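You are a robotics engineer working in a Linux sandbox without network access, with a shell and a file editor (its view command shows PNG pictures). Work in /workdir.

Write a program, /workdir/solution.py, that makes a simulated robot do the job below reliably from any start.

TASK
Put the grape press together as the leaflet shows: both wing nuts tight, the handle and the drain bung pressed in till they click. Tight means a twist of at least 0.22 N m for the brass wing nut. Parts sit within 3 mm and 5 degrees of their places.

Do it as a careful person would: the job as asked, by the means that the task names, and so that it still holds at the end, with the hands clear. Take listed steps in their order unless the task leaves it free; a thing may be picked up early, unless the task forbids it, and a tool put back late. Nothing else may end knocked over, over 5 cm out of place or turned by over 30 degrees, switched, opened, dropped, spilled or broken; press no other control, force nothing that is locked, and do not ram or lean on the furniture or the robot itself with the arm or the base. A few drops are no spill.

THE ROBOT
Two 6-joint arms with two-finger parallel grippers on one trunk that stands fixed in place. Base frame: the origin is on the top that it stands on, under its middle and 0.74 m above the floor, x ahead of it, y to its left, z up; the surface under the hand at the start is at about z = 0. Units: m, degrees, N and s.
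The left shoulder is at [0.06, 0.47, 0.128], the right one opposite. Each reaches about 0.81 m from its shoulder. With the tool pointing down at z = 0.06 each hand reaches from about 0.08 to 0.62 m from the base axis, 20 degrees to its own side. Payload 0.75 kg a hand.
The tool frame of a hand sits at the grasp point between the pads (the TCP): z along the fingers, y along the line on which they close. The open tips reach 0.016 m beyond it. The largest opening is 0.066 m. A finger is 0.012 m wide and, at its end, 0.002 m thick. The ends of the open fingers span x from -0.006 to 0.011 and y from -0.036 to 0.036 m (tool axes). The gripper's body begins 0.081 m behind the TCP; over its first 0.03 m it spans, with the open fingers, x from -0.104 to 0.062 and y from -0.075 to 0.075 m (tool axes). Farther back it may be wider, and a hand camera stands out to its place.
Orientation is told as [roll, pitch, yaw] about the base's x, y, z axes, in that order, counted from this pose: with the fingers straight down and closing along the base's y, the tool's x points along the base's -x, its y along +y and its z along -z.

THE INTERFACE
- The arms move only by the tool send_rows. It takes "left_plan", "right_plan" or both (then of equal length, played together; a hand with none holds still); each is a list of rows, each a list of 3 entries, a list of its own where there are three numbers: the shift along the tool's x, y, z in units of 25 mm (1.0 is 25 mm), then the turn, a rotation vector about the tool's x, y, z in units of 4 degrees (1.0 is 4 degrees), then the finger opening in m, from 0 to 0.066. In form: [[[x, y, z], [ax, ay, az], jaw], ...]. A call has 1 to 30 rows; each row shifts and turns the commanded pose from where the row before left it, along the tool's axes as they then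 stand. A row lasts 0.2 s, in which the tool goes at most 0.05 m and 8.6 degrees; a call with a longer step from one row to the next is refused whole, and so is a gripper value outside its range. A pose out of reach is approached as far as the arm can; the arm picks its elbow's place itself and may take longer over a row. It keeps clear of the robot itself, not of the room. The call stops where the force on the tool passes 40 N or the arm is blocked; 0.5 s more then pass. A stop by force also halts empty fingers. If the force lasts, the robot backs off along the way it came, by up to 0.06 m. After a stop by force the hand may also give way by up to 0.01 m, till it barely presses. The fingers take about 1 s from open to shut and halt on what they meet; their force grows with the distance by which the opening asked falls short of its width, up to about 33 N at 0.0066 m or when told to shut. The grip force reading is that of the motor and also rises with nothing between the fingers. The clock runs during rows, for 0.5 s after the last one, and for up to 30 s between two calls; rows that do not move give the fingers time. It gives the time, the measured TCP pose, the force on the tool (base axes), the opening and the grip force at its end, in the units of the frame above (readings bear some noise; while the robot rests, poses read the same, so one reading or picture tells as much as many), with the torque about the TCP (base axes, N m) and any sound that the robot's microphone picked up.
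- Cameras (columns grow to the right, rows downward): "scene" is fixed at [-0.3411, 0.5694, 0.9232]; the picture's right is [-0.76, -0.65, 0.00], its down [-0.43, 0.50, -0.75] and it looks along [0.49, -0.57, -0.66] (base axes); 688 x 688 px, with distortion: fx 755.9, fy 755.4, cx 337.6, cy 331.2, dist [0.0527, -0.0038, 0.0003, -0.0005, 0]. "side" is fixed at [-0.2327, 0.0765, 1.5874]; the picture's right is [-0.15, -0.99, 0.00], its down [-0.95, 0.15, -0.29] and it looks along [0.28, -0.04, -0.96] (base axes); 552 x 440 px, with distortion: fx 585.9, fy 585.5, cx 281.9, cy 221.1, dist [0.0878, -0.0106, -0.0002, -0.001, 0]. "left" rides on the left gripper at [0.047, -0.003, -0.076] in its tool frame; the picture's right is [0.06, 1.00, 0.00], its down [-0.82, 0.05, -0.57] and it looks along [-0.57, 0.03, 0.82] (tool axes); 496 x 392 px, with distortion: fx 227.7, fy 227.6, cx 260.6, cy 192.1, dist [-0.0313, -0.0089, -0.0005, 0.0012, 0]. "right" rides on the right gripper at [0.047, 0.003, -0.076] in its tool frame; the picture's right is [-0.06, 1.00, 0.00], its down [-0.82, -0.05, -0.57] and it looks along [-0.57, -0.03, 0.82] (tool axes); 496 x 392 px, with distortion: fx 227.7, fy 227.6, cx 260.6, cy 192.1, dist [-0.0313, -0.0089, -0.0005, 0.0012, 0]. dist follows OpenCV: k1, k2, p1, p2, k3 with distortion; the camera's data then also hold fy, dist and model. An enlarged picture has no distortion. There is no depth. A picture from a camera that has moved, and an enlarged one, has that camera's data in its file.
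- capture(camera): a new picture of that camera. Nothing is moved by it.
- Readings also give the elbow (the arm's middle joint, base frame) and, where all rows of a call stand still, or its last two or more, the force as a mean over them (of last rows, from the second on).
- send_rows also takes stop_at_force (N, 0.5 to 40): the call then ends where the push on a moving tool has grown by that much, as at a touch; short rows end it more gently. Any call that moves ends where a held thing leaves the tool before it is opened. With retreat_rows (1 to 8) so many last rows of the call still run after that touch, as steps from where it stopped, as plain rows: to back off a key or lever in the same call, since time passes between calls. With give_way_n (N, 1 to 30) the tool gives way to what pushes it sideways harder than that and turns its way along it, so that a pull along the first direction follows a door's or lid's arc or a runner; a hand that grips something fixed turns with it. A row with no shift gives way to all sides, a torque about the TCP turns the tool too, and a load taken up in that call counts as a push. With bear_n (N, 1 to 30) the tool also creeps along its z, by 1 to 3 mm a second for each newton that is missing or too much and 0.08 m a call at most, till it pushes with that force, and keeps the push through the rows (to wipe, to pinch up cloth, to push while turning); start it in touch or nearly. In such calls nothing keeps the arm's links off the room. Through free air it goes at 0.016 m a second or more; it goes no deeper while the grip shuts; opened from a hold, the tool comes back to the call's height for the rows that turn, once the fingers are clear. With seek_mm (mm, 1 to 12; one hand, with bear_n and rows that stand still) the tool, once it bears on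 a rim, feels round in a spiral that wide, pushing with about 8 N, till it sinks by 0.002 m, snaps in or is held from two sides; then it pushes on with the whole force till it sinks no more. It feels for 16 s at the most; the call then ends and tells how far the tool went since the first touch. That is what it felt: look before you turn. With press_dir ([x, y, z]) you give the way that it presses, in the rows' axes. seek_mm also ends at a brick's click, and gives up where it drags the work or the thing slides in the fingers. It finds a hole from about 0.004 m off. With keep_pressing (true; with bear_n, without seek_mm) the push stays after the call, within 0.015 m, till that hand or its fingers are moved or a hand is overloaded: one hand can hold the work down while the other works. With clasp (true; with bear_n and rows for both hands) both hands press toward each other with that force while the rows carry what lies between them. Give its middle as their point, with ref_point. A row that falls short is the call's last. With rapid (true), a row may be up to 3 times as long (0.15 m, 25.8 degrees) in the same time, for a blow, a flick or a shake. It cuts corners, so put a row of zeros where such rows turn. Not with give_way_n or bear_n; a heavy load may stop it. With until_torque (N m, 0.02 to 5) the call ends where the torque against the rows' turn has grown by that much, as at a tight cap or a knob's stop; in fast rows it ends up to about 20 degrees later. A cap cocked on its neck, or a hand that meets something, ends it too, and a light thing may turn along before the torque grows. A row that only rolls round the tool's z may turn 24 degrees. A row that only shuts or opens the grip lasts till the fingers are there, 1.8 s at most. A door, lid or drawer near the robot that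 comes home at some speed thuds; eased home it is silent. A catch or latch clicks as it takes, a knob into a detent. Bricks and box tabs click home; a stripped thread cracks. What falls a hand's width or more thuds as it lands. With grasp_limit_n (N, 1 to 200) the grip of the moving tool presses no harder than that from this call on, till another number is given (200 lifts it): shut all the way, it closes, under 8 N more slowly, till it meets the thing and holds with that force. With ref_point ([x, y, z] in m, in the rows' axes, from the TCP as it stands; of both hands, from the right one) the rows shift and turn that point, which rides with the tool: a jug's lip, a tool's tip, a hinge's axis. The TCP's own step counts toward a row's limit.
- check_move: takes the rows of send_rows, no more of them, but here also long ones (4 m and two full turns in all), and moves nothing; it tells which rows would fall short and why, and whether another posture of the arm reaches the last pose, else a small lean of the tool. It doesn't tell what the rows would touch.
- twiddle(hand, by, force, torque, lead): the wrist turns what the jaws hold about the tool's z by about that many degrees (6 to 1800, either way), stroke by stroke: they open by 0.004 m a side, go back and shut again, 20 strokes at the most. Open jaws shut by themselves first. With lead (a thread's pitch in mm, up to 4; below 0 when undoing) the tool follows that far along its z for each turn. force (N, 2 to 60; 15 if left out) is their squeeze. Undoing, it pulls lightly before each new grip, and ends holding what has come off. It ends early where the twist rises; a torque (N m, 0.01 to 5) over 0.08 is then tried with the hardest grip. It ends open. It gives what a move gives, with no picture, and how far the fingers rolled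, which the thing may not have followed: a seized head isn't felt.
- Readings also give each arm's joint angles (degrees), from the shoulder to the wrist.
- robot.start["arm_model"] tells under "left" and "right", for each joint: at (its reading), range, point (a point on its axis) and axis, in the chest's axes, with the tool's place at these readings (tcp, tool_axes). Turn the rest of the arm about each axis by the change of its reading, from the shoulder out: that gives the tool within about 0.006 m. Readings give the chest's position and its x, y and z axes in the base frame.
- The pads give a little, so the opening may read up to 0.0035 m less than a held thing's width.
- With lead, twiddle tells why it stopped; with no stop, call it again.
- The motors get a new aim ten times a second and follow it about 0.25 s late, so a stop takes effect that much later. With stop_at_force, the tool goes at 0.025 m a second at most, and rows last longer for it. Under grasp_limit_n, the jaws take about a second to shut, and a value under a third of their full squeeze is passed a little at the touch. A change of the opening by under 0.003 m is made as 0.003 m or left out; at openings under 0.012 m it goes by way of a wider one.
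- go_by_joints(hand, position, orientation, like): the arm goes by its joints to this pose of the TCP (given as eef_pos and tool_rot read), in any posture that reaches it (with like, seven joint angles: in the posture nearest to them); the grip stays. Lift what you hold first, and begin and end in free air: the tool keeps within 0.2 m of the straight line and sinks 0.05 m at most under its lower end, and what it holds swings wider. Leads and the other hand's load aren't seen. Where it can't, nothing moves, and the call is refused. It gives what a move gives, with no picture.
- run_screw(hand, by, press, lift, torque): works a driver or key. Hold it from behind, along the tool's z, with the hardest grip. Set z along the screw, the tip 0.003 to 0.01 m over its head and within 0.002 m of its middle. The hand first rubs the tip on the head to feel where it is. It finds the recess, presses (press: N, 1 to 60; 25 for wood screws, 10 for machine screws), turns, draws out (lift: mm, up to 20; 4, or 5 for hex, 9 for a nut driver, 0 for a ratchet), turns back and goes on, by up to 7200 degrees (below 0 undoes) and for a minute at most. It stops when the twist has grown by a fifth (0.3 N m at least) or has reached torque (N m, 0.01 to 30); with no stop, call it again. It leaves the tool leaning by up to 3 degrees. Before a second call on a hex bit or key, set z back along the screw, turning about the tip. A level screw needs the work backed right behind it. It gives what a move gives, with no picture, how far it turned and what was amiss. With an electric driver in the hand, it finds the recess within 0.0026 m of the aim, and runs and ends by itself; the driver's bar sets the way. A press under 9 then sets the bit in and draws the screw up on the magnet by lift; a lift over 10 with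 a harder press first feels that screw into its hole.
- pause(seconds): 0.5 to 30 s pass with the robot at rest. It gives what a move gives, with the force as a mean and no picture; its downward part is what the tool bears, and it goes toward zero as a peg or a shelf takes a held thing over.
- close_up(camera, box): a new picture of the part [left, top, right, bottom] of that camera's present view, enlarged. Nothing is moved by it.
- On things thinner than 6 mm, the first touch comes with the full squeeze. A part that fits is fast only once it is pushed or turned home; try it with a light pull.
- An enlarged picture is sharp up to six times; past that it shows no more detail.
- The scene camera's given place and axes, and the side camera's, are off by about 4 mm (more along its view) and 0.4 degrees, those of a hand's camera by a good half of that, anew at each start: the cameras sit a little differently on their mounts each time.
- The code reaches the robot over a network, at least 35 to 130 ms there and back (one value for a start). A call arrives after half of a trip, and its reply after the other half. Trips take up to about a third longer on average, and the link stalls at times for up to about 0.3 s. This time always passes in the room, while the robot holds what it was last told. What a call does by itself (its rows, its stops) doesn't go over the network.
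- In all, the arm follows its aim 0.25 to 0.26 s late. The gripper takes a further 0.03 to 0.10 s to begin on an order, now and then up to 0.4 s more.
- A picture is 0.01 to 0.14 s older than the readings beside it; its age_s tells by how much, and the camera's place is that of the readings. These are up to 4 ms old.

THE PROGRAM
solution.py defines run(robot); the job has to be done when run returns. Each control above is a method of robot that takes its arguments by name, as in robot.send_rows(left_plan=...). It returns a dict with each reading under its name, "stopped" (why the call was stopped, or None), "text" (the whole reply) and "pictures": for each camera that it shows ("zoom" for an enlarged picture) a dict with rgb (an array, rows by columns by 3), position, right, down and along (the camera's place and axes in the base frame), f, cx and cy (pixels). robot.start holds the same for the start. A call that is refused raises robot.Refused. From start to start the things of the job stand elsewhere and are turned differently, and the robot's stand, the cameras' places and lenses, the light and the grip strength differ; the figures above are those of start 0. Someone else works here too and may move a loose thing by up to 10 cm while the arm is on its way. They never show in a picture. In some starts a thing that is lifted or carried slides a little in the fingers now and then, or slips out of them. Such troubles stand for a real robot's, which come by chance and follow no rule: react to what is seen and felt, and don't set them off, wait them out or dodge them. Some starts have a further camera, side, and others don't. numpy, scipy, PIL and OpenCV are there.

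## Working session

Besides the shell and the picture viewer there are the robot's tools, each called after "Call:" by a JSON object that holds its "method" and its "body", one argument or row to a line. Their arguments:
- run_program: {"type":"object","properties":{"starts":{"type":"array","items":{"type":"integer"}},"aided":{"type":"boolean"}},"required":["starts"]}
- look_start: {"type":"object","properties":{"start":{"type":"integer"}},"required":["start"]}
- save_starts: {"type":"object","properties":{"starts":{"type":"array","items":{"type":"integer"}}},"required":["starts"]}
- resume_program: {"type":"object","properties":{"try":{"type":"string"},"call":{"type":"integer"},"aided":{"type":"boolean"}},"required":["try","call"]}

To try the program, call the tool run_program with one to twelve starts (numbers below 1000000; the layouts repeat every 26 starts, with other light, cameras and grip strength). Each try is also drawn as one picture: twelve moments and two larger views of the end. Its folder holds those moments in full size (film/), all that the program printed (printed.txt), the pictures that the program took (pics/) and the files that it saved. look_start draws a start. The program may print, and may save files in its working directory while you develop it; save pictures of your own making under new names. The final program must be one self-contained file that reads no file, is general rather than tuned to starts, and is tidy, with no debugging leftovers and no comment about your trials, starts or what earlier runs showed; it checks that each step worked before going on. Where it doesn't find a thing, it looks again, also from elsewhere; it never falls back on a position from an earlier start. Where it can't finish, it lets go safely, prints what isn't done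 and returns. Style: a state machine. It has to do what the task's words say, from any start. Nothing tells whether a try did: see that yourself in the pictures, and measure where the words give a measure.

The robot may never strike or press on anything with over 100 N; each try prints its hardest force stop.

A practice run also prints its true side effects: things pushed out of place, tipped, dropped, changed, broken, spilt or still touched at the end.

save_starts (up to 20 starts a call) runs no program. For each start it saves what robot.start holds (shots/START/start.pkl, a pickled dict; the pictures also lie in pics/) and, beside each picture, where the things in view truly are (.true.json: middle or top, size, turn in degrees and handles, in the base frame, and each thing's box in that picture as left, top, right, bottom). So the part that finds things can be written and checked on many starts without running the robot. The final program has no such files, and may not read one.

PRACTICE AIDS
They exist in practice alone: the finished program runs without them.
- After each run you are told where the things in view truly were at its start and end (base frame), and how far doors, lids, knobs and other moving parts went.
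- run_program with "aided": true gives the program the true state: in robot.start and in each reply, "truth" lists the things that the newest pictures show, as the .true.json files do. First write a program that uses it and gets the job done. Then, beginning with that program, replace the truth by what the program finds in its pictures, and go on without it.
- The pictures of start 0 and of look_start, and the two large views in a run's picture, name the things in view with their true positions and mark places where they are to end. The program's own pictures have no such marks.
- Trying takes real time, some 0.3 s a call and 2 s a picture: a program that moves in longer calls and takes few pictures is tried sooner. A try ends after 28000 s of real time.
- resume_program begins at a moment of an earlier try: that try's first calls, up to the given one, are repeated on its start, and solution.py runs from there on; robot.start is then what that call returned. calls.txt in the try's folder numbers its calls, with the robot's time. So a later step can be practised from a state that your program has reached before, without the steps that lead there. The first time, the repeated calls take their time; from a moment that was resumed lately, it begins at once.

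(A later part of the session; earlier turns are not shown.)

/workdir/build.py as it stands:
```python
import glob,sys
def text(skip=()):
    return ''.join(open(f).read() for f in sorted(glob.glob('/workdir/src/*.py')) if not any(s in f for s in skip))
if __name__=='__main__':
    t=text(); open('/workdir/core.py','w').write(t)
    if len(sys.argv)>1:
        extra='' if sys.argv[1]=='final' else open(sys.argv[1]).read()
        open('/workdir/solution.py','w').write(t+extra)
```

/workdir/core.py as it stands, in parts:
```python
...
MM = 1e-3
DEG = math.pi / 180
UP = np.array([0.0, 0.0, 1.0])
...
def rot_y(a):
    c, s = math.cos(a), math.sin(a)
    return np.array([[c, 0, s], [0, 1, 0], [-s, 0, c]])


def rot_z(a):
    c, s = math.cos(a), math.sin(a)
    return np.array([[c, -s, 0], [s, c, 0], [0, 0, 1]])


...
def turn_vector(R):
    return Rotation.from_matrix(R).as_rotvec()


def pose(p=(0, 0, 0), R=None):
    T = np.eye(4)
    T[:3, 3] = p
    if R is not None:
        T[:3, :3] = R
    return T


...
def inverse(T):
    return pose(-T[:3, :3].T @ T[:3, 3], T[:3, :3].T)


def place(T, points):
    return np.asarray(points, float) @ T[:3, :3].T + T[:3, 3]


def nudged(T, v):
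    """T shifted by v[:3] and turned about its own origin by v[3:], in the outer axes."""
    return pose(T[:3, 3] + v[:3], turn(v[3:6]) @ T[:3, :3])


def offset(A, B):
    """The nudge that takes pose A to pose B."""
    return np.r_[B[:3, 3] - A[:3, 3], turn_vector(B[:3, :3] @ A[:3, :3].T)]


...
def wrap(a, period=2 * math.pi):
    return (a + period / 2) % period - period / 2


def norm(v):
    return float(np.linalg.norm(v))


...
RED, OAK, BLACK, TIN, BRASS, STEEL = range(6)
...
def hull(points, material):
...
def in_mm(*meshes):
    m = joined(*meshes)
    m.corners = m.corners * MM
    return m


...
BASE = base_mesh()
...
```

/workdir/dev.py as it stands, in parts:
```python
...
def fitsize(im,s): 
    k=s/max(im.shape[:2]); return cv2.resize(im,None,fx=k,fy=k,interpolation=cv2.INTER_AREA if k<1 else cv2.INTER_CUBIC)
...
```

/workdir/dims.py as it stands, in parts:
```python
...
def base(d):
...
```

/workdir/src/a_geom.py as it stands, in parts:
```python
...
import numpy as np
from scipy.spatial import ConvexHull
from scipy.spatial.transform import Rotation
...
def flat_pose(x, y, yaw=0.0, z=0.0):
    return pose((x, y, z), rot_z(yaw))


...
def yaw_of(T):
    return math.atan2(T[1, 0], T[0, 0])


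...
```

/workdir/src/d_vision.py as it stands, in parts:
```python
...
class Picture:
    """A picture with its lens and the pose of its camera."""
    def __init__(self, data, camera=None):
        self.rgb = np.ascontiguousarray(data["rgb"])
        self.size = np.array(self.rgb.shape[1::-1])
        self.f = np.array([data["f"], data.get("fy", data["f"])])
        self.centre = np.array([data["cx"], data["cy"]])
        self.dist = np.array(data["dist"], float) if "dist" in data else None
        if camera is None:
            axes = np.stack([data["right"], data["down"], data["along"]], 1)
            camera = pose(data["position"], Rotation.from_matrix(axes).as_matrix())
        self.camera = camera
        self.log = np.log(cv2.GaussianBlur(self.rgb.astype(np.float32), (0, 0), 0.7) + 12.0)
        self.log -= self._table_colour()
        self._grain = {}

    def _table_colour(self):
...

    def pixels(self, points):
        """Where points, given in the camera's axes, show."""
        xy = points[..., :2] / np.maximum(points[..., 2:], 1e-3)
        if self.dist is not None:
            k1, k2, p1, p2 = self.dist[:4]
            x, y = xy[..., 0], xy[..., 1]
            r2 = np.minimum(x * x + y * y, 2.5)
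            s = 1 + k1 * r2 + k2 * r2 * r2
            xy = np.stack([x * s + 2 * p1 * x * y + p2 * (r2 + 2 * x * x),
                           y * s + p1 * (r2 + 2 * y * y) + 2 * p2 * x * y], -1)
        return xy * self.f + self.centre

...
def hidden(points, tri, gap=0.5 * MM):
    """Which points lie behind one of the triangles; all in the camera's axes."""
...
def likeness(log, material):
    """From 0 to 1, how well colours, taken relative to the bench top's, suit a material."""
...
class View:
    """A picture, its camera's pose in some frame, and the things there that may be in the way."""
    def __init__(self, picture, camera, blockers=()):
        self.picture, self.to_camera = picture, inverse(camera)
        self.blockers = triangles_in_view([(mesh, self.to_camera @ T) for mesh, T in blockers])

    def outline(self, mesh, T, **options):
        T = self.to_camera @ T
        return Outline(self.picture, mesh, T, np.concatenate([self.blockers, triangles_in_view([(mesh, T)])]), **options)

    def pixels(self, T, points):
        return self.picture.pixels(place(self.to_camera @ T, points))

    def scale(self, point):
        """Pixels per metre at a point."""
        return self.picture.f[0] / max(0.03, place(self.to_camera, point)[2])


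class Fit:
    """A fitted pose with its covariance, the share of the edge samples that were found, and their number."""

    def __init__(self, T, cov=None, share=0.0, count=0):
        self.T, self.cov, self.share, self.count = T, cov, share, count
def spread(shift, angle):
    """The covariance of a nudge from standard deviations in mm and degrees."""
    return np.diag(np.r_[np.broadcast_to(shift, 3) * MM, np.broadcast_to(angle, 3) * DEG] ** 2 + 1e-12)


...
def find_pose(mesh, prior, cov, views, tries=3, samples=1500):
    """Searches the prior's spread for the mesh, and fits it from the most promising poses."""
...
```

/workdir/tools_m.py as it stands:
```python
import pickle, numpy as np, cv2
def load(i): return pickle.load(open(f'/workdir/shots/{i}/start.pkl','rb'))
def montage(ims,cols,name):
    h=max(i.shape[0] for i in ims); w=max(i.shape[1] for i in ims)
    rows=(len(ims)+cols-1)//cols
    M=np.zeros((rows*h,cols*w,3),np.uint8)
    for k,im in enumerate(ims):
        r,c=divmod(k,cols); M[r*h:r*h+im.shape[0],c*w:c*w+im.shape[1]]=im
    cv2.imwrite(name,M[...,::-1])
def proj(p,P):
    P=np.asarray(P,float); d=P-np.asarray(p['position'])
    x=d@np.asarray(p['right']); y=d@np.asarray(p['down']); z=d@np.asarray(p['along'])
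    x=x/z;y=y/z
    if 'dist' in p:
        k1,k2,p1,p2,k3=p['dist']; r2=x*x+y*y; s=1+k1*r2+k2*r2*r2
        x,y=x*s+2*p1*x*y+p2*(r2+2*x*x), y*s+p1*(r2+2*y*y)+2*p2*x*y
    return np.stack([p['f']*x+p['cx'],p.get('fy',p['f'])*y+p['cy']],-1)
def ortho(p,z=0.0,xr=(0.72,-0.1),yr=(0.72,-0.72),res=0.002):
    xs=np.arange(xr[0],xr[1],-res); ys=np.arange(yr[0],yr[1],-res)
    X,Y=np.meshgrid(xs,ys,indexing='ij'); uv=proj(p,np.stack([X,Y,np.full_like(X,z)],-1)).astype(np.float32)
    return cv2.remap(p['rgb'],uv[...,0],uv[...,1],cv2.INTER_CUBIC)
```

```bash
cd /workdir
cat > src/e_arm.py <<'EOF'

# ---------------------------------------------------------------- the arms

UPPER_ARM, FOREARM, WRIST = np.array([0.05955, 0, 0.3]), 0.3, 0.1997
JOINT_MIN = np.array([-171, -100, 22, -171, -101, -171]) * DEG
JOINT_MAX = np.array([171, 66, 170, 171, 122, 171]) * DEG
FINGERS_DOWN = np.diag([-1.0, 1.0, -1.0])
OPEN = 0.066
ROW_TIME = 0.2

LINK_MASSES = np.array([0.79, 0.32, 0.41, 0.115, 0.6])
SAG = np.array([0, 0.2, 0.1, 0.9, 0.8, 0]) * DEG           # per N m of the arm's own weight
GIVE = np.array([0.42, 0.42, 0.25, 1.5, 1.5, 2.0]) * DEG   # per N m of load
PLAY = np.array([0.22, 0.52, 0.25, 0.25, 0.28, 0.38]) * DEG
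PLAY_GROWTH = np.array([0, 0.1, 0.08, 0, 0, 0]) * DEG      # per N m
CREEP = np.array([0.1, 0.14, 0.12, 0.2, 0.15, 0.22]) * DEG  # per second, at full play

FINGER_SECTIONS = [(16, -4, 8.5, 0, 2), (-46, -23, 28, 3.5, 22), (-53, -25, 30.5, 4, 23), (-60, -24, 27, 4.5, 23),
                   (-81, -14, 18, 5, 23)]
FINGERS = [in_mm(hull([(x, side * y, z) for z, x0, x1, y0, y1 in FINGER_SECTIONS
                       for x in (x0, x1) for y in (y0, y1)], BLACK)) for side in (1, -1)]


class Stopped(Exception):
    """A move was cut short."""


def angles_of(R):
    return Rotation.from_matrix(R @ FINGERS_DOWN).as_euler("xyz", degrees=True).tolist()


class Arm:
    """One arm: its kinematics, its calibration, and moves that make up for sag and friction.

    Joint vectors are true angles, that is readings plus the calibrated offsets.
    """

    def __init__(self, robot, hand):
        self.robot, self.hand = robot, hand
        self.side = 1 if hand == "left" else -1
        self.shoulder = np.add(robot.start["chest position"], robot.start["arm_model"][hand]["point"][1])
        self.offsets, self.mount_error = np.zeros(6), np.zeros(6)
        self.bias, self.more_play = np.zeros(6), np.zeros(6)
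        self.jaw, self.load, self.aim = OPEN, None, None
        self.read(robot.start)
        self.nominal_mount = inverse(self.forward(self.reading)) @ Picture(robot.start["pictures"][hand]).camera

    # kinematics

    def chain(self, q):
        """The tool's pose, and a point on and the direction of each joint's axis."""
        R1 = rot_z(q[0])
        elbow = self.shoulder + R1 @ rot_y(q[1]) @ UPPER_ARM
        R3 = R1 @ rot_y(q[1] + q[2])
        wrist = elbow + R3[:, 2] * FOREARM
        R4 = R3 @ rot_z(q[3])
        R6 = R4 @ rot_y(q[4]) @ rot_z(q[5])
        return (pose(wrist + R6[:, 2] * WRIST, R6), np.array([self.shoulder, self.shoulder, elbow, wrist, wrist, wrist]),
                np.array([UP, R1[:, 1], R1[:, 1], R3[:, 2], R4[:, 1], R6[:, 2]]))

    def forward(self, q):
        return self.chain(q)[0]

    def jacobian(self, q, point=None):
        T, points, axes = self.chain(q)
        return np.vstack([np.cross(axes, (T[:3, 3] if point is None else point) - points).T, axes.T])

    def postures(self, T):
        """The joint vectors within the limits that put the tool at T."""
        d = T[:3, 3] - T[:3, 2] * WRIST - self.shoulder
        upper, kink = norm(UPPER_ARM), math.atan2(UPPER_ARM[0], UPPER_ARM[2])
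        cosine = (d @ d - upper ** 2 - FOREARM ** 2) / (2 * upper * FOREARM)
        if abs(cosine) > 1:
            return []
        bend, waist = math.acos(cosine), math.atan2(d[1], d[0])
        lean = (math.atan2(math.hypot(d[0], d[1]), d[2]) - kink
                - math.atan2(FOREARM * math.sin(bend), upper + FOREARM * cosine))
        M = (rot_z(waist) @ rot_y(lean + bend + kink)).T @ T[:3, :3]
        roll, pitch, spin = math.atan2(M[1, 2], M[0, 2]), math.acos(min(1.0, M[2, 2])), math.atan2(M[2, 1], -M[2, 0])
        both = [np.array([waist, lean, bend + kink, *w])
                for w in ((roll, pitch, spin), (wrap(roll + math.pi), -pitch, wrap(spin + math.pi)))]
        return [q for q in both if self.allows(q)]

    def allows(self, q):
        return bool(np.all((q - self.offsets >= JOINT_MIN) & (q - self.offsets <= JOINT_MAX)))

    def posture_near(self, T, q, within=40 * DEG):
        return next((p for p in self.postures(T) if np.abs(p - q).max() < within), None)

    def solve(self, T, q, weight=1e-3):
        """The joint vector near q that suits the pose T best."""
        start, scale = q, np.array([1, 1, 1, 0.1, 0.1, 0.1])
        for _ in range(4):
            J = self.jacobian(q) * scale[:, None]
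            q = q + np.linalg.solve(J.T @ J + weight ** 2 * np.eye(6),
                                    J.T @ (offset(self.forward(q), T) * scale) + weight ** 2 * (start - q))
        return q

    def straight(self, q, T, step=0.01):
        """Joint vectors along the straight line from q to the pose T, or None where there are none."""
        start = self.forward(q)
        way = offset(start, T)
        count = max(1, math.ceil(max(norm(way[:3]) / step, norm(way[3:]) / (5 * DEG))))
        path = [q]
        for k in range(1, count + 1):
            path.append(self.posture_near(nudged(start, way * k / count), path[-1], 25 * DEG))
            if path[-1] is None:
                return None
        return path

    # readings

    def read(self, reply):
        angles = np.radians(reply[self.hand + "_joint angles"])[[0, 1, 3, 4, 5, 6]]
        angles[[0, 3, 5]] *= -self.side
        R = Rotation.from_euler("xyz", reply[self.hand + "_tool_rot"], degrees=True).as_matrix() @ FINGERS_DOWN
        self.reading = self.solve(pose(reply[self.hand + "_eef_pos"], R), angles, 0.1)
        self.width = reply[self.hand + "_width"]
        self.force = np.array(reply[self.hand + "_force"])
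        self.reply = reply

    @property
    def q(self):
        return self.reading + self.offsets

    @property
    def tool(self):
        return self.forward(self.q)

    @property
    def mount(self):
        return nudged(self.nominal_mount, self.mount_error)

    def camera(self, reading):
        return self.forward(reading + self.offsets) @ self.mount

    def photo(self, box=None):
        """A new picture of the hand camera, or an enlarged part of it."""
        if box is None:
            picture = Picture(self.robot.capture(camera=self.hand)["pictures"][self.hand])
        else:
            picture = Picture(self.robot.close_up(camera=self.hand, box=[int(v) for v in box])["pictures"]["zoom"])
        self.reading = self.solve(picture.camera @ inverse(self.nominal_mount), self.reading, 0.01)
        picture.arm, picture.reading, picture.width = self, self.reading, self.width
        return picture

    def fingers(self, T, width):
        return [(mesh, T @ pose((0, side * width / 2, 0))) for mesh, side in zip(FINGERS, (1, -1))]

    # moves

    def command(self, q, drag):
        """The joint command that holds the arm at q; drag, from -1 to 1, is the friction to be overcome."""
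        T, points, axes = self.chain(q)
        shoulder, elbow, wrist = points[0], points[2], points[3]
        centres = np.array([shoulder + 0.68 * (elbow - shoulder), elbow + 0.35 * (wrist - elbow),
                            elbow + 0.83 * (wrist - elbow), wrist + 0.045 * T[:3, 2], wrist + 0.11 * T[:3, 2]])
        levers = np.cross(axes, UP) * 9.81
        carried = np.triu(np.ones((6, 6)))[:, 1:] * LINK_MASSES
        own = np.einsum("jk,jki,ji->j", carried, centres[None] - points[:, None], levers)
        load = np.zeros(6)
        if self.load is not None:
            mass, centre = self.load
            load = mass * np.einsum("ji,ji->j", place(T, centre) - points, levers)
        play = PLAY + PLAY_GROWTH * np.abs(own + load) + self.more_play
        return q - self.offsets - SAG * own - GIVE * load + self.bias + drag * play

    def take_aim(self):
        """Sets the commanded pose outright, so that later rows start from a known one."""
        self.aim = self.forward(self.command(self.q, 0))
        self.read(self.robot.go_by_joints(hand=self.hand, position=self.aim[:3, 3].tolist(),
                                          orientation=angles_of(self.aim[:3, :3])))

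    def paced(self, path, speed):
        """The path cut into one joint vector per row, easing in and out."""
        path = np.array(path)
        poses = [self.forward(q) for q in path]
        cost = [max(norm(d[:3]) / 0.036, norm(d[3:]) / (7.4 * DEG), np.abs(b - a).max() / (10 * DEG)) / speed
                for a, b, d in zip(path, path[1:], map(offset, poses, poses[1:]))]
        at = np.r_[0, np.cumsum(cost)]
        count = math.ceil(at[-1] + 0.9) if at[-1] > 0.5 else 1
        steps = np.ones(count)
        steps[[0, -1]] = 0.5
        marks = np.r_[0, np.cumsum(steps)] / steps.sum() * at[-1]
        return np.stack([np.interp(marks, at, column) for column in path.T], 1)

    def rows_to(self, aims):
        rows, before = [], self.aim
        for aim in aims:
            way = offset(before, aim)
            count = max(1, math.ceil(max(norm(way[:3]) / 0.049, norm(way[3:]) / (8.5 * DEG))))
            marks = [nudged(before, way * k / count) for k in range(count + 1)]
            for a, b in zip(marks, marks[1:]):
                step = inverse(a) @ b
                rows.append(([(step[:3, 3] / 0.025).tolist(), (turn_vector(step[:3, :3]) / (4 * DEG)).tolist(), self.jaw], b))
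            before = aim
        return rows

    def send(self, aims, **options):
        rows = self.rows_to(aims)
        for first in range(0, len(rows), 30):
            part = rows[first:first + 30]
            self.read(self.robot.send_rows(**{self.hand + "_plan": [row for row, _ in part]}, **options))
            self.aim = part[-1][1]
            if self.reply["stopped"]:
                self.aim = self.forward(self.reading)
                raise Stopped(self.reply["stopped"])

    def follow(self, path, speed=1.0, learn=True, relax=True, **options):
        """Moves along the joint vectors of a path and comes to rest at its end."""
        marks = self.paced(path, speed)
        marks = np.vstack([marks[:1], marks, marks[-1:]])
        steps = np.vstack([np.zeros(6), np.diff(marks, axis=0), np.zeros(6)])
        drags = np.clip((steps[:-2] + 1.01 * steps[1:-1] + steps[2:]) / (3 * ROW_TIME * CREEP), -1, 1)
        aims = [self.forward(self.command(q, drag)) for q, drag in zip(marks[1:], drags)]
        if relax:
            aims.append(self.forward(self.command(marks[-1], 0)))
        self.send(aims, **options)
        if learn:
            drag = drags[-1]
            miss = np.clip(marks[-1] - self.q, -0.6 * DEG, 0.6 * DEG) * (np.abs(drag) > 0.5)
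            self.bias += 0.35 * miss
            self.more_play = np.clip(self.more_play + 0.35 * miss * np.sign(drag), -0.6 * PLAY, 1.5 * PLAY)

    def settle(self, T, point=(0, 0, 0), tolerance=0.5 * MM, tries=3):
        """Small moves until the point, given in the tool's axes, lies where the pose T puts it."""
        for attempt in range(tries + 1):
            miss = norm(place(self.tool, point) - place(T, point))
            if miss < tolerance or attempt == tries:
                return miss
            self.follow([self.q, self.solve(T, self.q)], 0.3)

    def set_jaw(self, width, **options):
        self.jaw = float(np.clip(width, 0, OPEN))
        self.send([self.aim], **options)
EOF
cat > src/f_space.py <<'EOF'

# ---------------------------------------------------------------- clearance and paths

class Solid:
    """A box, or a tube about its z axis, in some frame."""

    def __init__(self, T, half, bore=None):
        self.T, self.half, self.bore = T, np.asarray(half, float), bore
        reach = np.abs(T[:3, :3]) @ self.half
        self.low, self.high = T[:3, 3] - reach, T[:3, 3] + reach

    def moved(self, T):
        return Solid(T @ self.T, self.half, self.bore)

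    def distance(self, points):
        local = (points - self.T[:3, 3]) @ self.T[:3, :3]
        if self.bore is None:
            d = np.abs(local) - self.half
        else:
            r = np.hypot(local[:, 0], local[:, 1])
            d = np.stack([np.maximum(r - self.half[0], self.bore - r if self.bore else -1.0),
                          np.abs(local[:, 2]) - self.half[2]], 1)
        return np.linalg.norm(np.maximum(d, 0), axis=1) + np.minimum(d.max(1), 0)


def box(x, y, z0, z1, at=(0, 0)):
    """A box from sizes in mm."""
    return Solid(pose(np.r_[at, (z0 + z1) / 2] * MM), np.array([x, y, z1 - z0]) * MM / 2)


def tube(radius, z0, z1, bore=0.0, at=(0, 0)):
    """A cylinder or tube from sizes in mm."""
    return Solid(pose(np.r_[at, (z0 + z1) / 2] * MM), np.array([radius, radius, (z1 - z0) / 2]) * MM, bore * MM)


def gaps(balls, solids, far=0.03):
    """For each set of balls (x, y, z, radius), its least distance from the solids and the bench top."""
    balls = np.asarray(balls)
    least = np.minimum((balls[..., 2] - balls[..., 3]).min(1), far)
    if not solids:
        return least
    low = balls[..., 2] - balls[..., 3] < max(s.high[2] for s in solids) + far
    owner, balls = np.nonzero(low)[0], balls[low]
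    if not len(balls):
        return least
    centres, radii = balls[:, :3], balls[:, 3]
    lows, highs = centres - radii[:, None] - far, centres + radii[:, None] + far
    all_low, all_high = lows.min(0), highs.max(0)
    for solid in solids:
        if np.all(solid.low < all_high) and np.all(solid.high > all_low):
            near = np.flatnonzero(np.all((lows < solid.high) & (highs > solid.low), axis=1))
            if len(near):
                np.minimum.at(least, owner[near], solid.distance(centres[near]) - radii[near])
    return least


def finger_balls():
    sections = np.array(FINGER_SECTIONS, float)[::-1]
    balls = []
    for z in np.r_[np.arange(16, -25, -3.0), np.arange(-27, -82, -6.0)]:
        x0, x1, y0, y1 = (np.interp(z, sections[:, 0], sections[:, k]) for k in range(1, 5))
        xs = np.linspace(x0, x1, 2 + int((x1 - x0) / 11))
        balls += [(x, y, z, (16 - z) / 40) for x in xs for y in (y0, y1)]
        balls += [(x, (y0 + y1) / 2, z, (16 - z) / 40) for x in (x0, x1) if y1 - y0 > 10]
    return np.array(balls) * MM


FINGER_BALLS = finger_balls()
BODY_BALLS = np.array([(x, y, -92, 14) for x in (-7, 10) for y in np.linspace(-65, 65, 9)]
                      + [(-82, y, z, 25) for y in (-6, 6) for z in (-112, -122)]
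                      + [(-50, 0, -126, 18), (48, 0, -87, 16), (30, 0, -95, 14), (0, -25, -112, 20), (0, 25, -112, 20)]
                      + [(0, 0, z, 36) for z in (-128, -152, -176, -200)]) * MM


def hand_balls(width):
    finger = FINGER_BALLS + (0, width / 2, 0, 0)
    return np.vstack([finger, finger * (1, -1, 1, 1), BODY_BALLS])


def balls_at(T, balls):
    return np.column_stack([place(T, balls[:, :3]), balls[:, 3]])


def arm_balls(arm, q, balls):
    """The balls that ride with the tool, and those of the forearm."""
    T, points, _ = arm.chain(q)
    forearm = np.column_stack([np.linspace(points[2], points[3], 9)[:-1], np.full(8, 0.036)])
    return np.vstack([balls_at(T, balls), forearm])


def path_gaps(arm, path, balls, solids, far=0.03):
    return gaps([arm_balls(arm, q, balls) for q in path], solids, far)


def arched(arm, start, goal, height):
    """The joint line between two postures, with the wrist lifted by a height between its ends."""
    reach = norm(arm.forward(start)[:3, 3] - arm.forward(goal)[:3, 3]) + 2 * height
    count = max(3, math.ceil(max(reach / 0.018, np.abs(goal - start).max() / (5 * DEG))))
    path = []
    for s in np.linspace(0, 1, count + 1):
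        lift = height * min(1.0, 6 * s * (1 - s)) if height else 0.0
        eased = s if not height else s * s * (3 - 2 * s)
        q = start + eased * (goal - start)
        if lift:
            d = arm.chain(q)[1][3] - arm.shoulder + UP * lift
            length = min(norm(d), max(0.54, norm(d - UP * lift)))
            upper, kink = norm(UPPER_ARM), math.atan2(UPPER_ARM[0], UPPER_ARM[2])
            bend = math.acos((length ** 2 - upper ** 2 - FOREARM ** 2) / (2 * upper * FOREARM))
            lean = (math.acos(min(1.0, d[2] / length)) - kink
                    - math.atan2(FOREARM * math.sin(bend), upper + FOREARM * math.cos(bend)))
            pitch = q[4] + (q[1] + q[2] - lean - bend - kink) * math.cos(q[3])
            pitch = np.clip(pitch, JOINT_MIN[4] + arm.offsets[4], JOINT_MAX[4] + arm.offsets[4])
            q = np.array([q[0], lean, bend + kink, q[3], pitch, q[5]])
        path.append(q)
    return path


def free_path(arm, start, goal, balls, solids, margin=0.02):
    """A joint path that keeps a margin from the solids, less near its ends; None if there is none."""
    for height in (0, 0.03, 0.06, 0.1, 0.15, 0.2):
        path = arched(arm, start, goal, height)
        found = path_gaps(arm, path, balls, solids, margin)
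        tips = np.array([arm.forward(q)[:3, 3] for q in path])
        way = np.r_[0, np.cumsum(np.maximum(np.linalg.norm(np.diff(tips, axis=0), axis=1),
                                            0.1 * np.abs(np.diff(path, axis=0)).max(1)))]
        wanted = np.minimum.reduce([np.full(len(way), margin), found[0] - 0.002 + 0.15 * way,
                                    found[-1] - 0.002 + 0.15 * (way[-1] - way)])
        if np.all(found >= wanted):
            return path
    return None
EOF
python build.py; python - <<'EOF'
from dev import *
import types,time
s=load(1); rb=types.SimpleNamespace(start=s)
a=Arm(rb,'left'); print(a.shoulder,a.reading/DEG,a.nominal_mount)
q=np.radians([-40,10,80,20,70,30]); print([p/DEG for p in a.postures(a.forward(q))])
print((a.command(q,0)-q)/DEG,(a.command(q,1)-a.command(q,0))/DEG)
print(len(hand_balls(.02)))
t=time.time(); p=free_path(a,a.q,q,hand_balls(.066),[tube(10,0,250,at=(300,220))]); print(len(p),time.time()-t)
EOF
```

```text
[0.06 0.47 0.13] [-49.24   1.77  74.02   0.03 104.84 -49.22] [[ 0.06 -0.82 -0.57  0.05]
 [ 1.    0.05  0.03 -0.  ]
 [-0.   -0.57  0.82 -0.08]
 [ 0.    0.    0.    1.  ]]
[array([-40.,  10.,  80.,  20.,  70.,  30.]), array([ -40.,   10.,   80., -160.,  -70., -150.])]
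[ 0.   -1.17 -0.37  0.2  -0.18  0.  ] [0.22 1.1  0.54 0.25 0.28 0.38]
507
17 0.0018057823181152344
```

```bash
cd /workdir; python - <<'EOF'
from dev import *
ims=[]
for st in (5,8,23):
    z=pickle.load(open(f'runs/006_start{st}/z.pkl','rb'))
    print([k for k in z]) if st==5 else None
    for k,v in z.items():
        if isinstance(k,tuple) and any(w in k[1] for w in('nut','bung','handle','block')):
            ims.append(fitsize((255*(v['rgb']/255.)**.7).astype(np.uint8),260))
montage(ims,6,'tmp/a.png')
EOF
```

```text
['truth', ('scene', 'all'), ('scene', 'base'), ('scene', 'base2'), ('scene', 'handle'), ('scene', 'cradle'), ('scene', 'nut1'), ('scene', 'nut2'), ('scene', 'bung'), ('scene', 'eared'), ('scene', 'top'), ('scene', 'press'), ('scene', 'rackL'), ('scene', 'rackR'), ('side', 'all'), ('side', 'base'), ('side', 'base2'), ('side', 'handle'), ('side', 'cradle'), ('side', 'nut1'), ('side', 'nut2'), ('side', 'bung'), ('side', 'eared'), ('side', 'top'), ('side', 'press'), ('side', 'rackL'), ('side', 'rackR'), 'pos']
```

View /workdir/tmp/a.png

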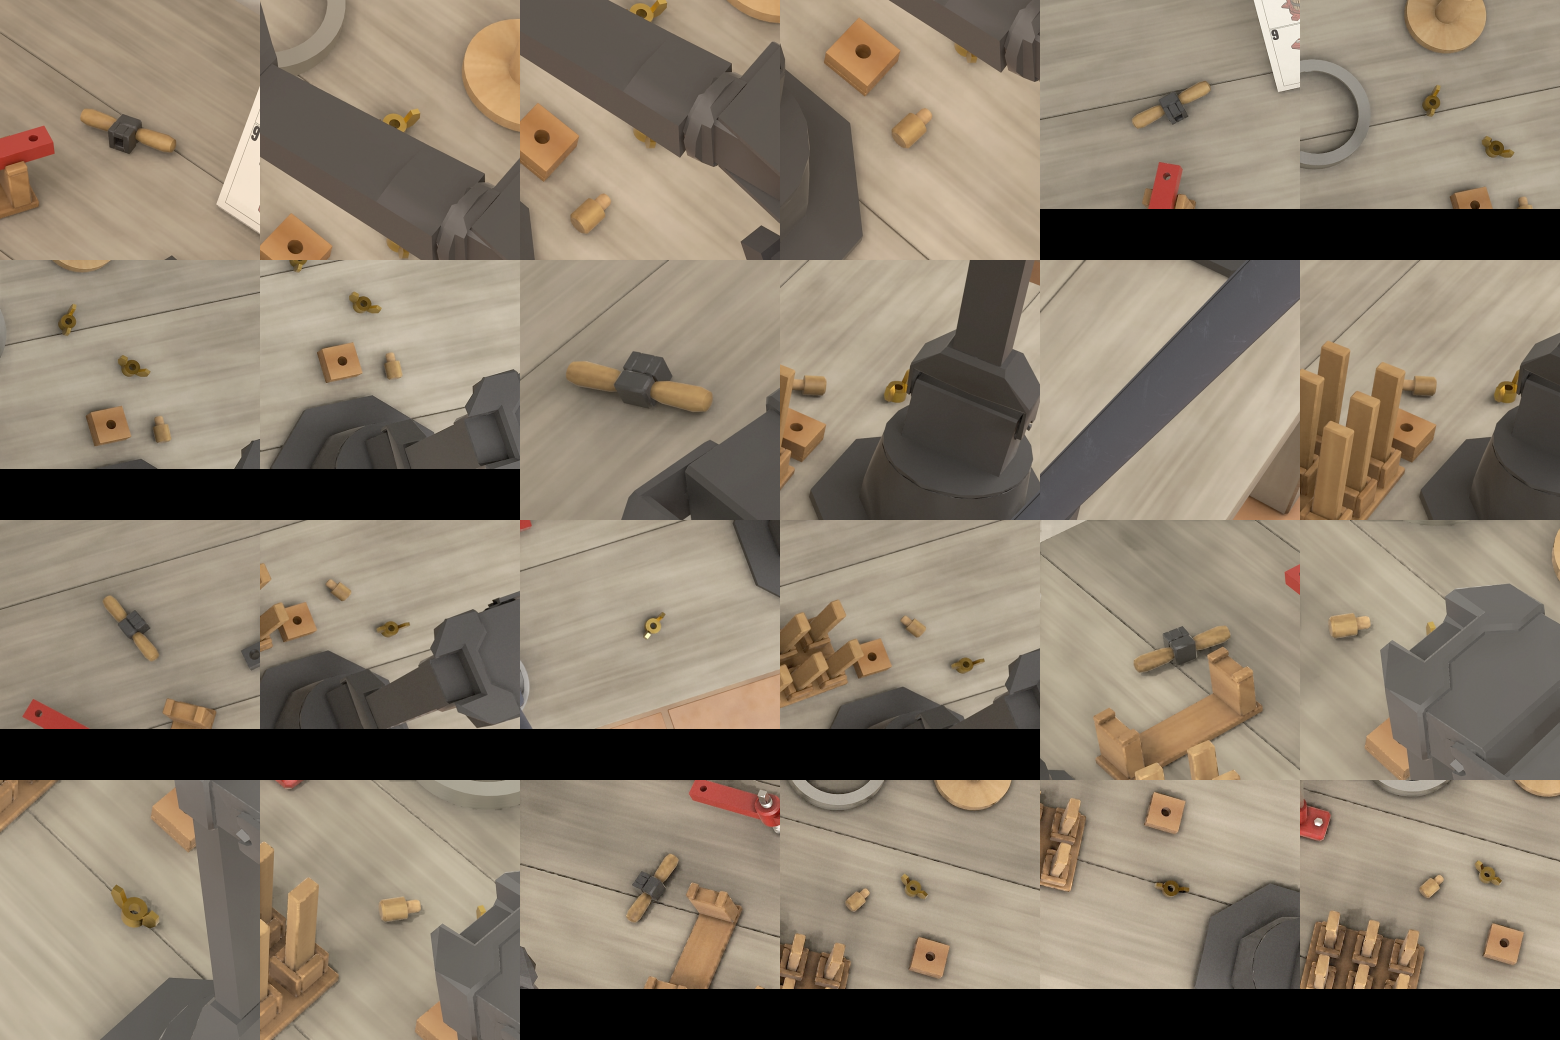

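```bash
cd /workdir; df -h . | tail -1; cat > src/g_find.py <<'EOF'

# ---------------------------------------------------------------- finding things on the bench

CELL = 0.004
GRID = np.stack(np.meshgrid(np.arange(-0.1, 0.64, CELL), np.arange(-0.74, 0.74, CELL), indexing="ij"), -1)


def seen_from_above(mesh, rest):
    """A mesh at rest as small masks, one for each material and height: +1 on it, -0.7 around it."""
    tri = place(rest, mesh.corners)[mesh.faces]
    reach = math.ceil(np.hypot(tri[..., 0], tri[..., 1]).max() / CELL) + 4
    x, y = (np.mgrid[-reach:reach + 1, -reach:reach + 1] + 0.01) * CELL
    top, material = np.full(x.shape, -1.0), np.zeros(x.shape, int)
    for corners, made_of in zip(tri, mesh.material):
        a, b, c = corners
        area = (b[0] - a[0]) * (c[1] - a[1]) - (b[1] - a[1]) * (c[0] - a[0])
        if area > 1e-9:
            w = [((u[0] - x) * (v[1] - y) - (u[1] - y) * (v[0] - x)) / area for u, v in ((b, c), (c, a), (a, b))]
            z = w[0] * a[2] + w[1] * b[2] + w[2] * c[2]
            hit = (np.minimum.reduce(w) >= 0) & (z > top)
            top[hit], material[hit] = z[hit], made_of
    away, nearest = distance_transform_edt(top < 0, return_indices=True)
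    level, material = np.round(top / 0.012)[tuple(nearest)], material[tuple(nearest)]
    inside, around = (away == 0) & (material != STEEL), (away > 1.5) & (away < 3.2)
    weight = inside / inside.sum() - 0.7 * around / around.sum()
    groups = {(m, h) for m, h in zip(material[inside].tolist(), level[inside].tolist())}
    return [(m, h * 0.012, np.float32(weight * ((material == m) & (level == h)))) for m, h in sorted(groups)]


class Survey:
    """Colour maps of the bench, put together from several views, and the places on them that suit a mesh."""

    def __init__(self, views):
        self.views, self.layers = views, {}

    def layer(self, material, z):
        if (material, z) not in self.layers:
            points = np.concatenate([GRID, np.full(GRID.shape[:2] + (1,), z)], 2)
            total, count = np.zeros(GRID.shape[:2], np.float32), 0.02
            for view in self.views:
                uv, weight = view.sight(points)
                total += weight * cv2.remap(view.picture.likeness(material), uv, None, cv2.INTER_LINEAR)
                count = count + weight
            self.layers[material, z] = np.float32(total / count)
        return self.layers[material, z]

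    def places(self, mesh, rest, yaws, count):
        """The best few (score, pose) pairs for a mesh in a resting pose, turned by one of the yaws."""
        masks, scores = seen_from_above(mesh, rest), []
        size = len(masks[0][2])
        for yaw in yaws:
            M = cv2.getRotationMatrix2D(((size - 1) / 2,) * 2, yaw / DEG, 1)
            scores.append(sum(cv2.filter2D(self.layer(material, z), -1, cv2.warpAffine(mask, M, (size, size)),
                                           borderType=cv2.BORDER_CONSTANT) for material, z, mask in masks))
        best, which, found = np.max(scores, 0), np.argmax(scores, 0), []
        for _ in range(count):
            cell = np.unravel_index(np.argmax(best), best.shape)
            found.append((float(best[cell]), flat_pose(*GRID[cell], yaws[which[cell]]) @ rest))
            best[np.linalg.norm(GRID - GRID[cell], axis=2) < 0.018] = -1
        return found


# ---------------------------------------------------------------- calibration

class Calibration:
    """Joint offsets and camera mounts of both arms and the base's pose, from sightings of the base."""

    ARM_SPREAD = np.r_[np.array([1.0, 0.7, 0.7, 2.5, 1.5, 2.5]) * DEG, [2 * MM] * 3, [0.25 * DEG] * 3]

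    def __init__(self, arms, base):
        self.arms, self.first, self.base = arms, base, base
        self.stiffness = np.diag(np.r_[self.ARM_SPREAD, self.ARM_SPREAD, 8 * MM, 8 * MM, 0.5 * MM, 1.5 * DEG] ** -2.0)
        self.x, self.cov = np.zeros(28), np.linalg.inv(self.stiffness)
        self.sightings = []

    def slopes(self, arm, reading):
        """How the base's apparent misplacement changes with the unknowns."""
        q, J = reading + arm.offsets, np.zeros((6, 28))
        axes, first = arm.forward(q)[:3, :3], 12 * self.arms.index(arm)
        J[:, first:first + 6] = arm.jacobian(q, self.base[:3, 3])
        J[:3, first + 6:first + 9] = J[3:, first + 9:first + 12] = axes
        J[:3, first + 9:first + 12] = np.cross(axes.T, self.base[:3, 3] - arm.camera(reading)[:3, 3]).T
        J[[0, 1, 2, 5], [24, 25, 26, 27]] = -1
        return J

    def doubt(self, arm, reading):
        J = self.slopes(arm, reading)
        return J @ self.cov @ J.T

    def add(self, arm, reading, fit):
        seen = inverse(arm.camera(reading)) @ fit.T
        self.sightings.append((arm, reading, seen, np.linalg.inv(fit.cov + spread((0.15, 0.15, 0.4), 0.1))))
        for round_ in range(5):
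            H, g = self.stiffness.copy(), self.stiffness @ self.x
            for arm, reading, seen, weight in self.sightings:
                J, miss = self.slopes(arm, reading), offset(self.base, arm.camera(reading) @ seen)
                weight = weight / (1 + (miss @ weight @ miss / 12 if round_ > 1 else 0))
                H, g = H + J.T @ weight @ J, g + J.T @ weight @ miss
            self.cov = np.linalg.inv(H)
            self.x = self.x - self.cov @ g
            for arm, values in zip(self.arms, self.x[:24].reshape(2, 12)):
                arm.offsets, arm.mount_error = values[:6], values[6:]
            self.base = nudged(self.first, np.r_[self.x[24:27], 0, 0, self.x[27]])


def viewpoints(arm, target, distances, slants=(0, 20, 40), aside=-5 * DEG):
    """Postures from which the hand camera has the target between the open fingers."""
    toward, found = rot_y(aside), []
    for slant in slants:
        for bearing in np.arange(0, 360, 45) if slant else (0,):
            for spin in np.arange(0, 360, 30):
                R = rot_z(bearing * DEG) @ rot_y(slant * DEG) @ rot_z(spin * DEG) @ FINGERS_DOWN
                for distance in distances:
                    T = pose(target - R[:, 2] * distance, R @ toward.T) @ pose(-arm.mount[:3, 3])
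                    found += [q for q in arm.postures(T) if q[4] > 20 * DEG and abs(q[3]) < 80 * DEG and q[2] > 50 * DEG]
    return found


def travel_time(arm, a, b):
    d = offset(arm.forward(a), arm.forward(b))
    return max(norm(d[:3]) / 0.16, np.abs(a - b).max() / (37 * DEG))
EOF
python - <<'EOF'
import re
s=open('/workdir/src/a_geom.py').read()
s=s.replace("from scipy.spatial import ConvexHull","from scipy.ndimage import distance_transform_edt\nfrom scipy.spatial import ConvexHull")
open('/workdir/src/a_geom.py','w').write(s)
s=open('/workdir/src/d_vision.py').read()
s=s.replace("        self._grain = {}\n","        self._grain, self._likeness = {}, {}\n")
s=s.replace('''    def pixels(self, points):
        """Where''','''    def likeness(self, material):
        if material not in self._likeness:
            self._likeness[material] = np.float32(likeness(self.log, material))
        return self._likeness[material]

    def pixels(self, points):
        """Where''')
s=s.replace('''for mesh, T in blockers])

''','''for mesh, T in blockers])
        self._clear = None

    def sight(self, points):
        """For a grid of far points: their pixels, and weights that are zero where they do not show."""
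        picture = self.picture
        if self._clear is None:
            uv = np.stack(np.meshgrid(*(np.arange(4, n, 8) for n in picture.size)), -1)
            rays = np.concatenate([(uv - picture.centre) / picture.f, np.ones(uv.shape[:2] + (1,))], 2) * 3
            clear = np.float32(~hidden(rays.reshape(-1, 3), self.blockers)).reshape(uv.shape[:2])
            self._clear = cv2.erode(clear, np.ones((3, 3)))
        local = place(self.to_camera, points).astype(np.float32)
        uv, depth = picture.pixels(local).astype(np.float32), local[..., 2]
        height = (inverse(self.to_camera)[2, 3] - points[..., 2]).astype(np.float32)
        sharpness = np.minimum(picture.f[0] / np.maximum(depth, 0.05) / 600, 1.5) * height ** 2 / (local ** 2).sum(-1)
        return uv, cv2.remap(self._clear, uv / 8 - 0.5, None, cv2.INTER_NEAREST) * (depth > 0.05) * sharpness ** 2

''',1)
open('/workdir/src/d_vision.py','w').write(s)
EOF
python build.py; cat > tmp/t1.py <<'EOF'
import sys,time; sys.path.insert(0,'/workdir')
from dev import *
for i in range(40):
    s=load(i); out=[]
    for cams in (['scene'],['scene','side']):
        t=time.time()
        views=[View(p,p.camera) for p in (Picture(s['pictures'][c]) for c in cams)]
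        c=Survey(views).places(BASE,np.eye(4),np.arange(-20,21,10)*DEG,3)
        fits=[find_pose(BASE,T,spread((8,8,4),(.5,.5,5)),views[-1:]) for _,T in c]
        k=int(np.argmax([f.share for f in fits])); f=fits[k]
        out.append(f'{c[0][0]:.2f} {c[0][1][:2,3]*1e3} k{k} {f.T[:3,3]*1e3} yaw {yaw_of(f.T)/DEG:.1f} sh {np.array([f.share for f in fits])} {time.time()-t:.1f}s')
    print(i,' | '.join(out))
EOF
python tmp/t1.py
```

```text
/dev/vda        252G  2.1G   80G   3% /
0 0.65 [ 300. -100.] k2 [ 303.15 -104.21   -1.15] yaw -0.4 sh [0.68 0.68 0.68] 0.5s | 0.73 [ 288. -108.] k2 [ 289.99 -108.22   -0.17] yaw -0.3 sh [0.74 0.75 0.75] 0.4s
1 0.28 [520. 464.] k2 [332.01 109.11  -1.6 ] yaw 7.7 sh [0.05 0.07 0.11] 0.5s | 0.28 [520. 464.] k0 [506.52 468.18  -1.26] yaw -20.9 sh [0.13 0.1  0.11] 0.4s
2 0.43 [ 328. -168.] k2 [296.17 -94.89   1.74] yaw -0.0 sh [0.16 0.14 0.39] 0.5s | 0.57 [ 296. -100.] k0 [293.73 -98.7    1.08] yaw 0.1 sh [0.78 0.77 0.35] 0.4s
3 0.61 [ 300. -112.] k0 [ 300.37 -113.43    1.32] yaw -0.3 sh [0.58 0.57 0.34] 0.5s | 0.71 [ 296. -104.] k1 [ 297.74 -104.41    1.06] yaw 0.0 sh [0.71 0.72 0.71] 0.4s
4 0.61 [292.   4.] k0 [292.45   2.39   2.45] yaw 0.2 sh [0.7 0.7 0.7] 0.5s | 0.77 [292.  -4.] k0 [293.46  -4.18   3.79] yaw -0.0 sh [0.75 0.75 0.74] 0.4s
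5 0.72 [ 288. -104.] k1 [ 288.59 -102.34    1.15] yaw -0.0 sh [0.72 0.72 0.71] 0.5s | 0.81 [ 288. -104.] k1 [ 289.   -104.54    1.88] yaw -0.5 sh [0.78 0.78 0.78] 0.4s
6 0.76 [ 280. -152.] k2 [ 282.53 -154.88   -2.65] yaw -0.0 sh [0.71 0.71 0.71] 0.5s | 0.71 [ 280. -148.] k0 [ 300.5  -143.81    4.65] yaw -0.1 sh [0.78 0.77 0.77] 0.4s
7 0.69 [284. -48.] k2 [293.26 -55.11  -7.  ] yaw -0.3 sh [0.71 0.7  0.71] 0.4s | 0.76 [288. -48.] k1 [293.78 -48.8    0.76] yaw -0.3 sh [0.72 0.73 0.72] 0.4s
8 0.66 [ 304. -100.] k0 [302.57 -99.88   0.91] yaw 0.2 sh [0.67 0.67 0.66] 0.5s | 0.73 [292. -96.] k0 [ 291.29 -100.63    1.16] yaw 0.1 sh [0.79 0.78 0.78] 0.4s
9 0.62 [284. 104.] k1 [287.26  98.94   4.4 ] yaw -0.3 sh [0.68 0.69 0.69] 0.4s | 0.70 [296. 100.] k2 [299.05  98.62   2.85] yaw -0.4 sh [0.74 0.74 0.74] 0.4s
10 0.67 [ 300. -104.] k1 [ 304.64 -107.26   -4.68] yaw -0.3 sh [0.6  0.61 0.6 ] 0.5s | 0.76 [ 296. -100.] k1 [ 295.13 -103.44   -1.87] yaw -0.2 sh [0.75 0.76 0.75] 0.4s
11 0.66 [292.  12.] k0 [295.74  12.21  -1.19] yaw -0.4 sh [0.69 0.69 0.69] 0.4s | 0.82 [292.   0.] k1 [292.2   -0.17   0.53] yaw -0.1 sh [0.75 0.75 0.75] 0.4s
12 0.60 [ 296. -108.] k1 [ 293.61 -104.49    4.17] yaw 0.1 sh [0.66 0.66 0.41] 0.4s | 0.72 [288. -92.] k0 [292.87 -93.62   2.66] yaw -0.2 sh [0.61 0.61 0.61] 0.4s
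13 0.67 [296. -32.] k2 [299.37 -35.08  -1.14] yaw 0.1 sh [0.64 0.46 0.65] 0.4s | 0.72 [296. -48.] k0 [298.03 -50.31   2.05] yaw 0.2 sh [0.75 0.74 0.75] 0.4s
14 0.77 [272.  12.] k2 [285.49   0.53 -13.62] yaw -0.6 sh [0.71 0.71 0.72] 0.5s | 0.68 [272.  12.] k1 [300.01   1.08  -1.18] yaw -0.3 sh [0.65 0.66 0.65] 0.4s
15 0.63 [272. -40.] k0 [274.55 -40.49  -1.76] yaw -0.3 sh [0.7  0.7  0.69] 0.4s | 0.73 [296. -48.] k2 [297.31 -48.41   4.93] yaw -0.2 sh [0.75 0.75 0.75] 0.4s
16 0.75 [288.  96.] k0 [289.91  98.12  -2.15] yaw 0.1 sh [0.71 0.71 0.71] 0.4s | 0.75 [288. 100.] k2 [292.39 100.76   2.71] yaw 0.1 sh [0.75 0.75 0.76] 0.4s
17 0.79 [288.  -8.] k1 [291.08  -4.61  -2.13] yaw -0.1 sh [0.72 0.72 0.72] 0.4s | 0.72 [288.  -4.] k0 [299.92   1.24   1.46] yaw 0.2 sh [0.79 0.79 0.78] 0.4s
18 0.42 [288.  12.] k1 [296.84  12.    -5.8 ] yaw -0.3 sh [0.42 0.43 0.22] 0.4s | 0.70 [292.   0.] k1 [295.24  -0.62   2.43] yaw -0.2 sh [0.69 0.69 0.69] 0.4s
19 0.80 [288.  88.] k1 [292.77  94.66  -5.76] yaw -0.3 sh [0.69 0.69 0.69] 0.5s | 0.78 [292.  96.] k2 [293.05  97.17   0.26] yaw -0.3 sh [0.8 0.8 0.8] 0.4s
20 0.63 [296. 108.] k2 [297.29 108.67   1.15] yaw 0.0 sh [0.69 0.69 0.7 ] 0.4s | 0.75 [296. 104.] k1 [296.19 101.24   2.45] yaw 0.1 sh [0.76 0.76 0.76] 0.4s
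21 0.60 [296. 104.] k0 [299.73 103.93  -0.36] yaw -0.2 sh [0.64 0.64 0.64] 0.4s | 0.78 [292. 108.] k0 [290.97 107.56  -0.17] yaw 0.1 sh [0.79 0.77 0.78] 0.4s
22 0.53 [288.  92.] k0 [302.14 102.2    3.71] yaw -0.1 sh [0.69 0.69 0.34] 0.4s | 0.84 [292.  96.] k2 [291.38  97.19  -0.99] yaw -0.1 sh [0.76 0.76 0.77] 0.4s
23 0.65 [300.  96.] k1 [303.42  96.98   2.71] yaw -0.5 sh [0.73 0.73 0.72] 0.4s | 0.71 [296.  96.] k2 [294.89  99.21   4.99] yaw -0.1 sh [0.74 0.74 0.74] 0.4s
24 0.62 [276. -56.] k0 [282.48 -53.26  -2.58] yaw -1.1 sh [0.54 0.53 0.25] 0.4s | 0.74 [300. -48.] k0 [299.55 -47.33   2.47] yaw -0.1 sh [0.76 0.75 0.76] 0.4s
25 0.15 [ 348. -104.] k0 [ 344.76 -103.51   -0.33] yaw -18.4 sh [0.09 0.08 0.07] 0.4s | 0.54 [296.  -4.] k0 [297.45  -6.05   2.79] yaw -0.2 sh [0.69 0.68 0.68] 0.4s
26 0.75 [ 308. -108.] k0 [ 307.91 -109.42    3.24] yaw -0.3 sh [0.71 0.71 0.71] 0.5s | 0.73 [288. -96.] k0 [289.98 -93.99   1.09] yaw -0.2 sh [0.75 0.74 0.74] 0.4s
27 0.67 [284.   4.] k1 [288.64  -3.57   2.92] yaw -0.4 sh [0.59 0.59 0.28] 0.5s | 0.76 [292.   0.] k1 [293.9   -1.51   1.47] yaw 0.2 sh [0.73 0.74 0.73] 0.4s
28 0.71 [ 300. -116.] k2 [ 304.59 -117.18   -3.33] yaw -0.4 sh [0.7 0.7 0.7] 0.5s | 0.72 [ 292. -100.] k2 [291.82 -96.59   2.1 ] yaw -0.0 sh [0.77 0.77 0.77] 0.4s
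29 0.72 [ 304. -104.] k2 [ 302.93 -103.16    1.73] yaw -0.2 sh [0.6  0.25 0.61] 0.5s | 0.70 [ 304. -104.] k0 [ 292.84 -102.42    1.18] yaw -0.0 sh [0.72 0.72 0.55] 0.4s
30 0.64 [300.  -4.] k0 [298.69  -5.45  -0.09] yaw -0.1 sh [0.66 0.66 0.35] 0.5s | 0.73 [296.   0.] k2 [294.38  -2.55   0.14] yaw -0.4 sh [0.77 0.76 0.77] 0.4s
31 0.33 [252. -64.] k1 [271.85 -88.14   1.44] yaw -9.5 sh [0.19 0.21 0.15] 0.4s | 0.63 [ 300. -100.] k2 [ 300.18 -101.73    2.54] yaw 0.1 sh [0.75 0.75 0.75] 0.4s
32 0.70 [ 300. -156.] k2 [ 303.13 -159.01   -1.67] yaw -0.2 sh [0.69 0.69 0.69] 0.5s | 0.73 [ 300. -148.] k2 [ 301.86 -145.35    2.12] yaw 0.2 sh [0.77 0.77 0.77] 0.4s
33 0.63 [296. -44.] k2 [301.95 -49.1   -3.48] yaw -0.1 sh [0.68 0.68 0.68] 0.5s | 0.83 [296. -44.] k1 [298.02 -46.37   0.52] yaw -0.2 sh [0.78 0.79 0.78] 0.4s
34 0.75 [292. -96.] k2 [294.7  -98.79  -3.85] yaw 0.3 sh [0.69 0.7  0.7 ] 0.5s | 0.77 [ 292. -100.] k0 [ 295.63 -103.42    1.27] yaw 0.2 sh [0.76 0.76 0.76] 0.4s
35 0.61 [288. 104.] k0 [288.64 103.16   1.58] yaw 0.4 sh [0.63 0.63 0.35] 0.5s | 0.70 [288.  96.] k2 [291.55  95.85   2.16] yaw -0.0 sh [0.75 0.76 0.76] 0.4s
36 0.76 [ 296. -104.] k2 [ 294.71 -102.72    3.7 ] yaw -0.3 sh [0.65 0.65 0.65] 0.5s | 0.79 [ 296. -104.] k2 [ 300.55 -105.71    1.78] yaw -0.0 sh [0.83 0.83 0.83] 0.4s
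37 0.70 [296.   4.] k1 [300.13   7.48   0.14] yaw 0.1 sh [0.65 0.66 0.66] 0.5s | 0.77 [296.   4.] k1 [295.41   1.89   0.61] yaw 0.2 sh [0.68 0.68 0.67] 0.4s
38 0.57 [292. -92.] k0 [297.03 -93.2   -1.74] yaw 0.5 sh [0.65 0.64 0.64] 0.4s | 0.75 [ 292. -100.] k0 [291.5  -99.24   3.64] yaw 0.1 sh [0.76 0.76 0.75] 0.4s
39 0.67 [288. -48.] k1 [289.35 -48.6    1.01] yaw -0.3 sh [0.66 0.66 0.47] 0.5s | 0.71 [288. -48.] k0 [292.14 -45.53  -0.12] yaw 0.0 sh [0.57 0.57 0.56] 0.4s
```

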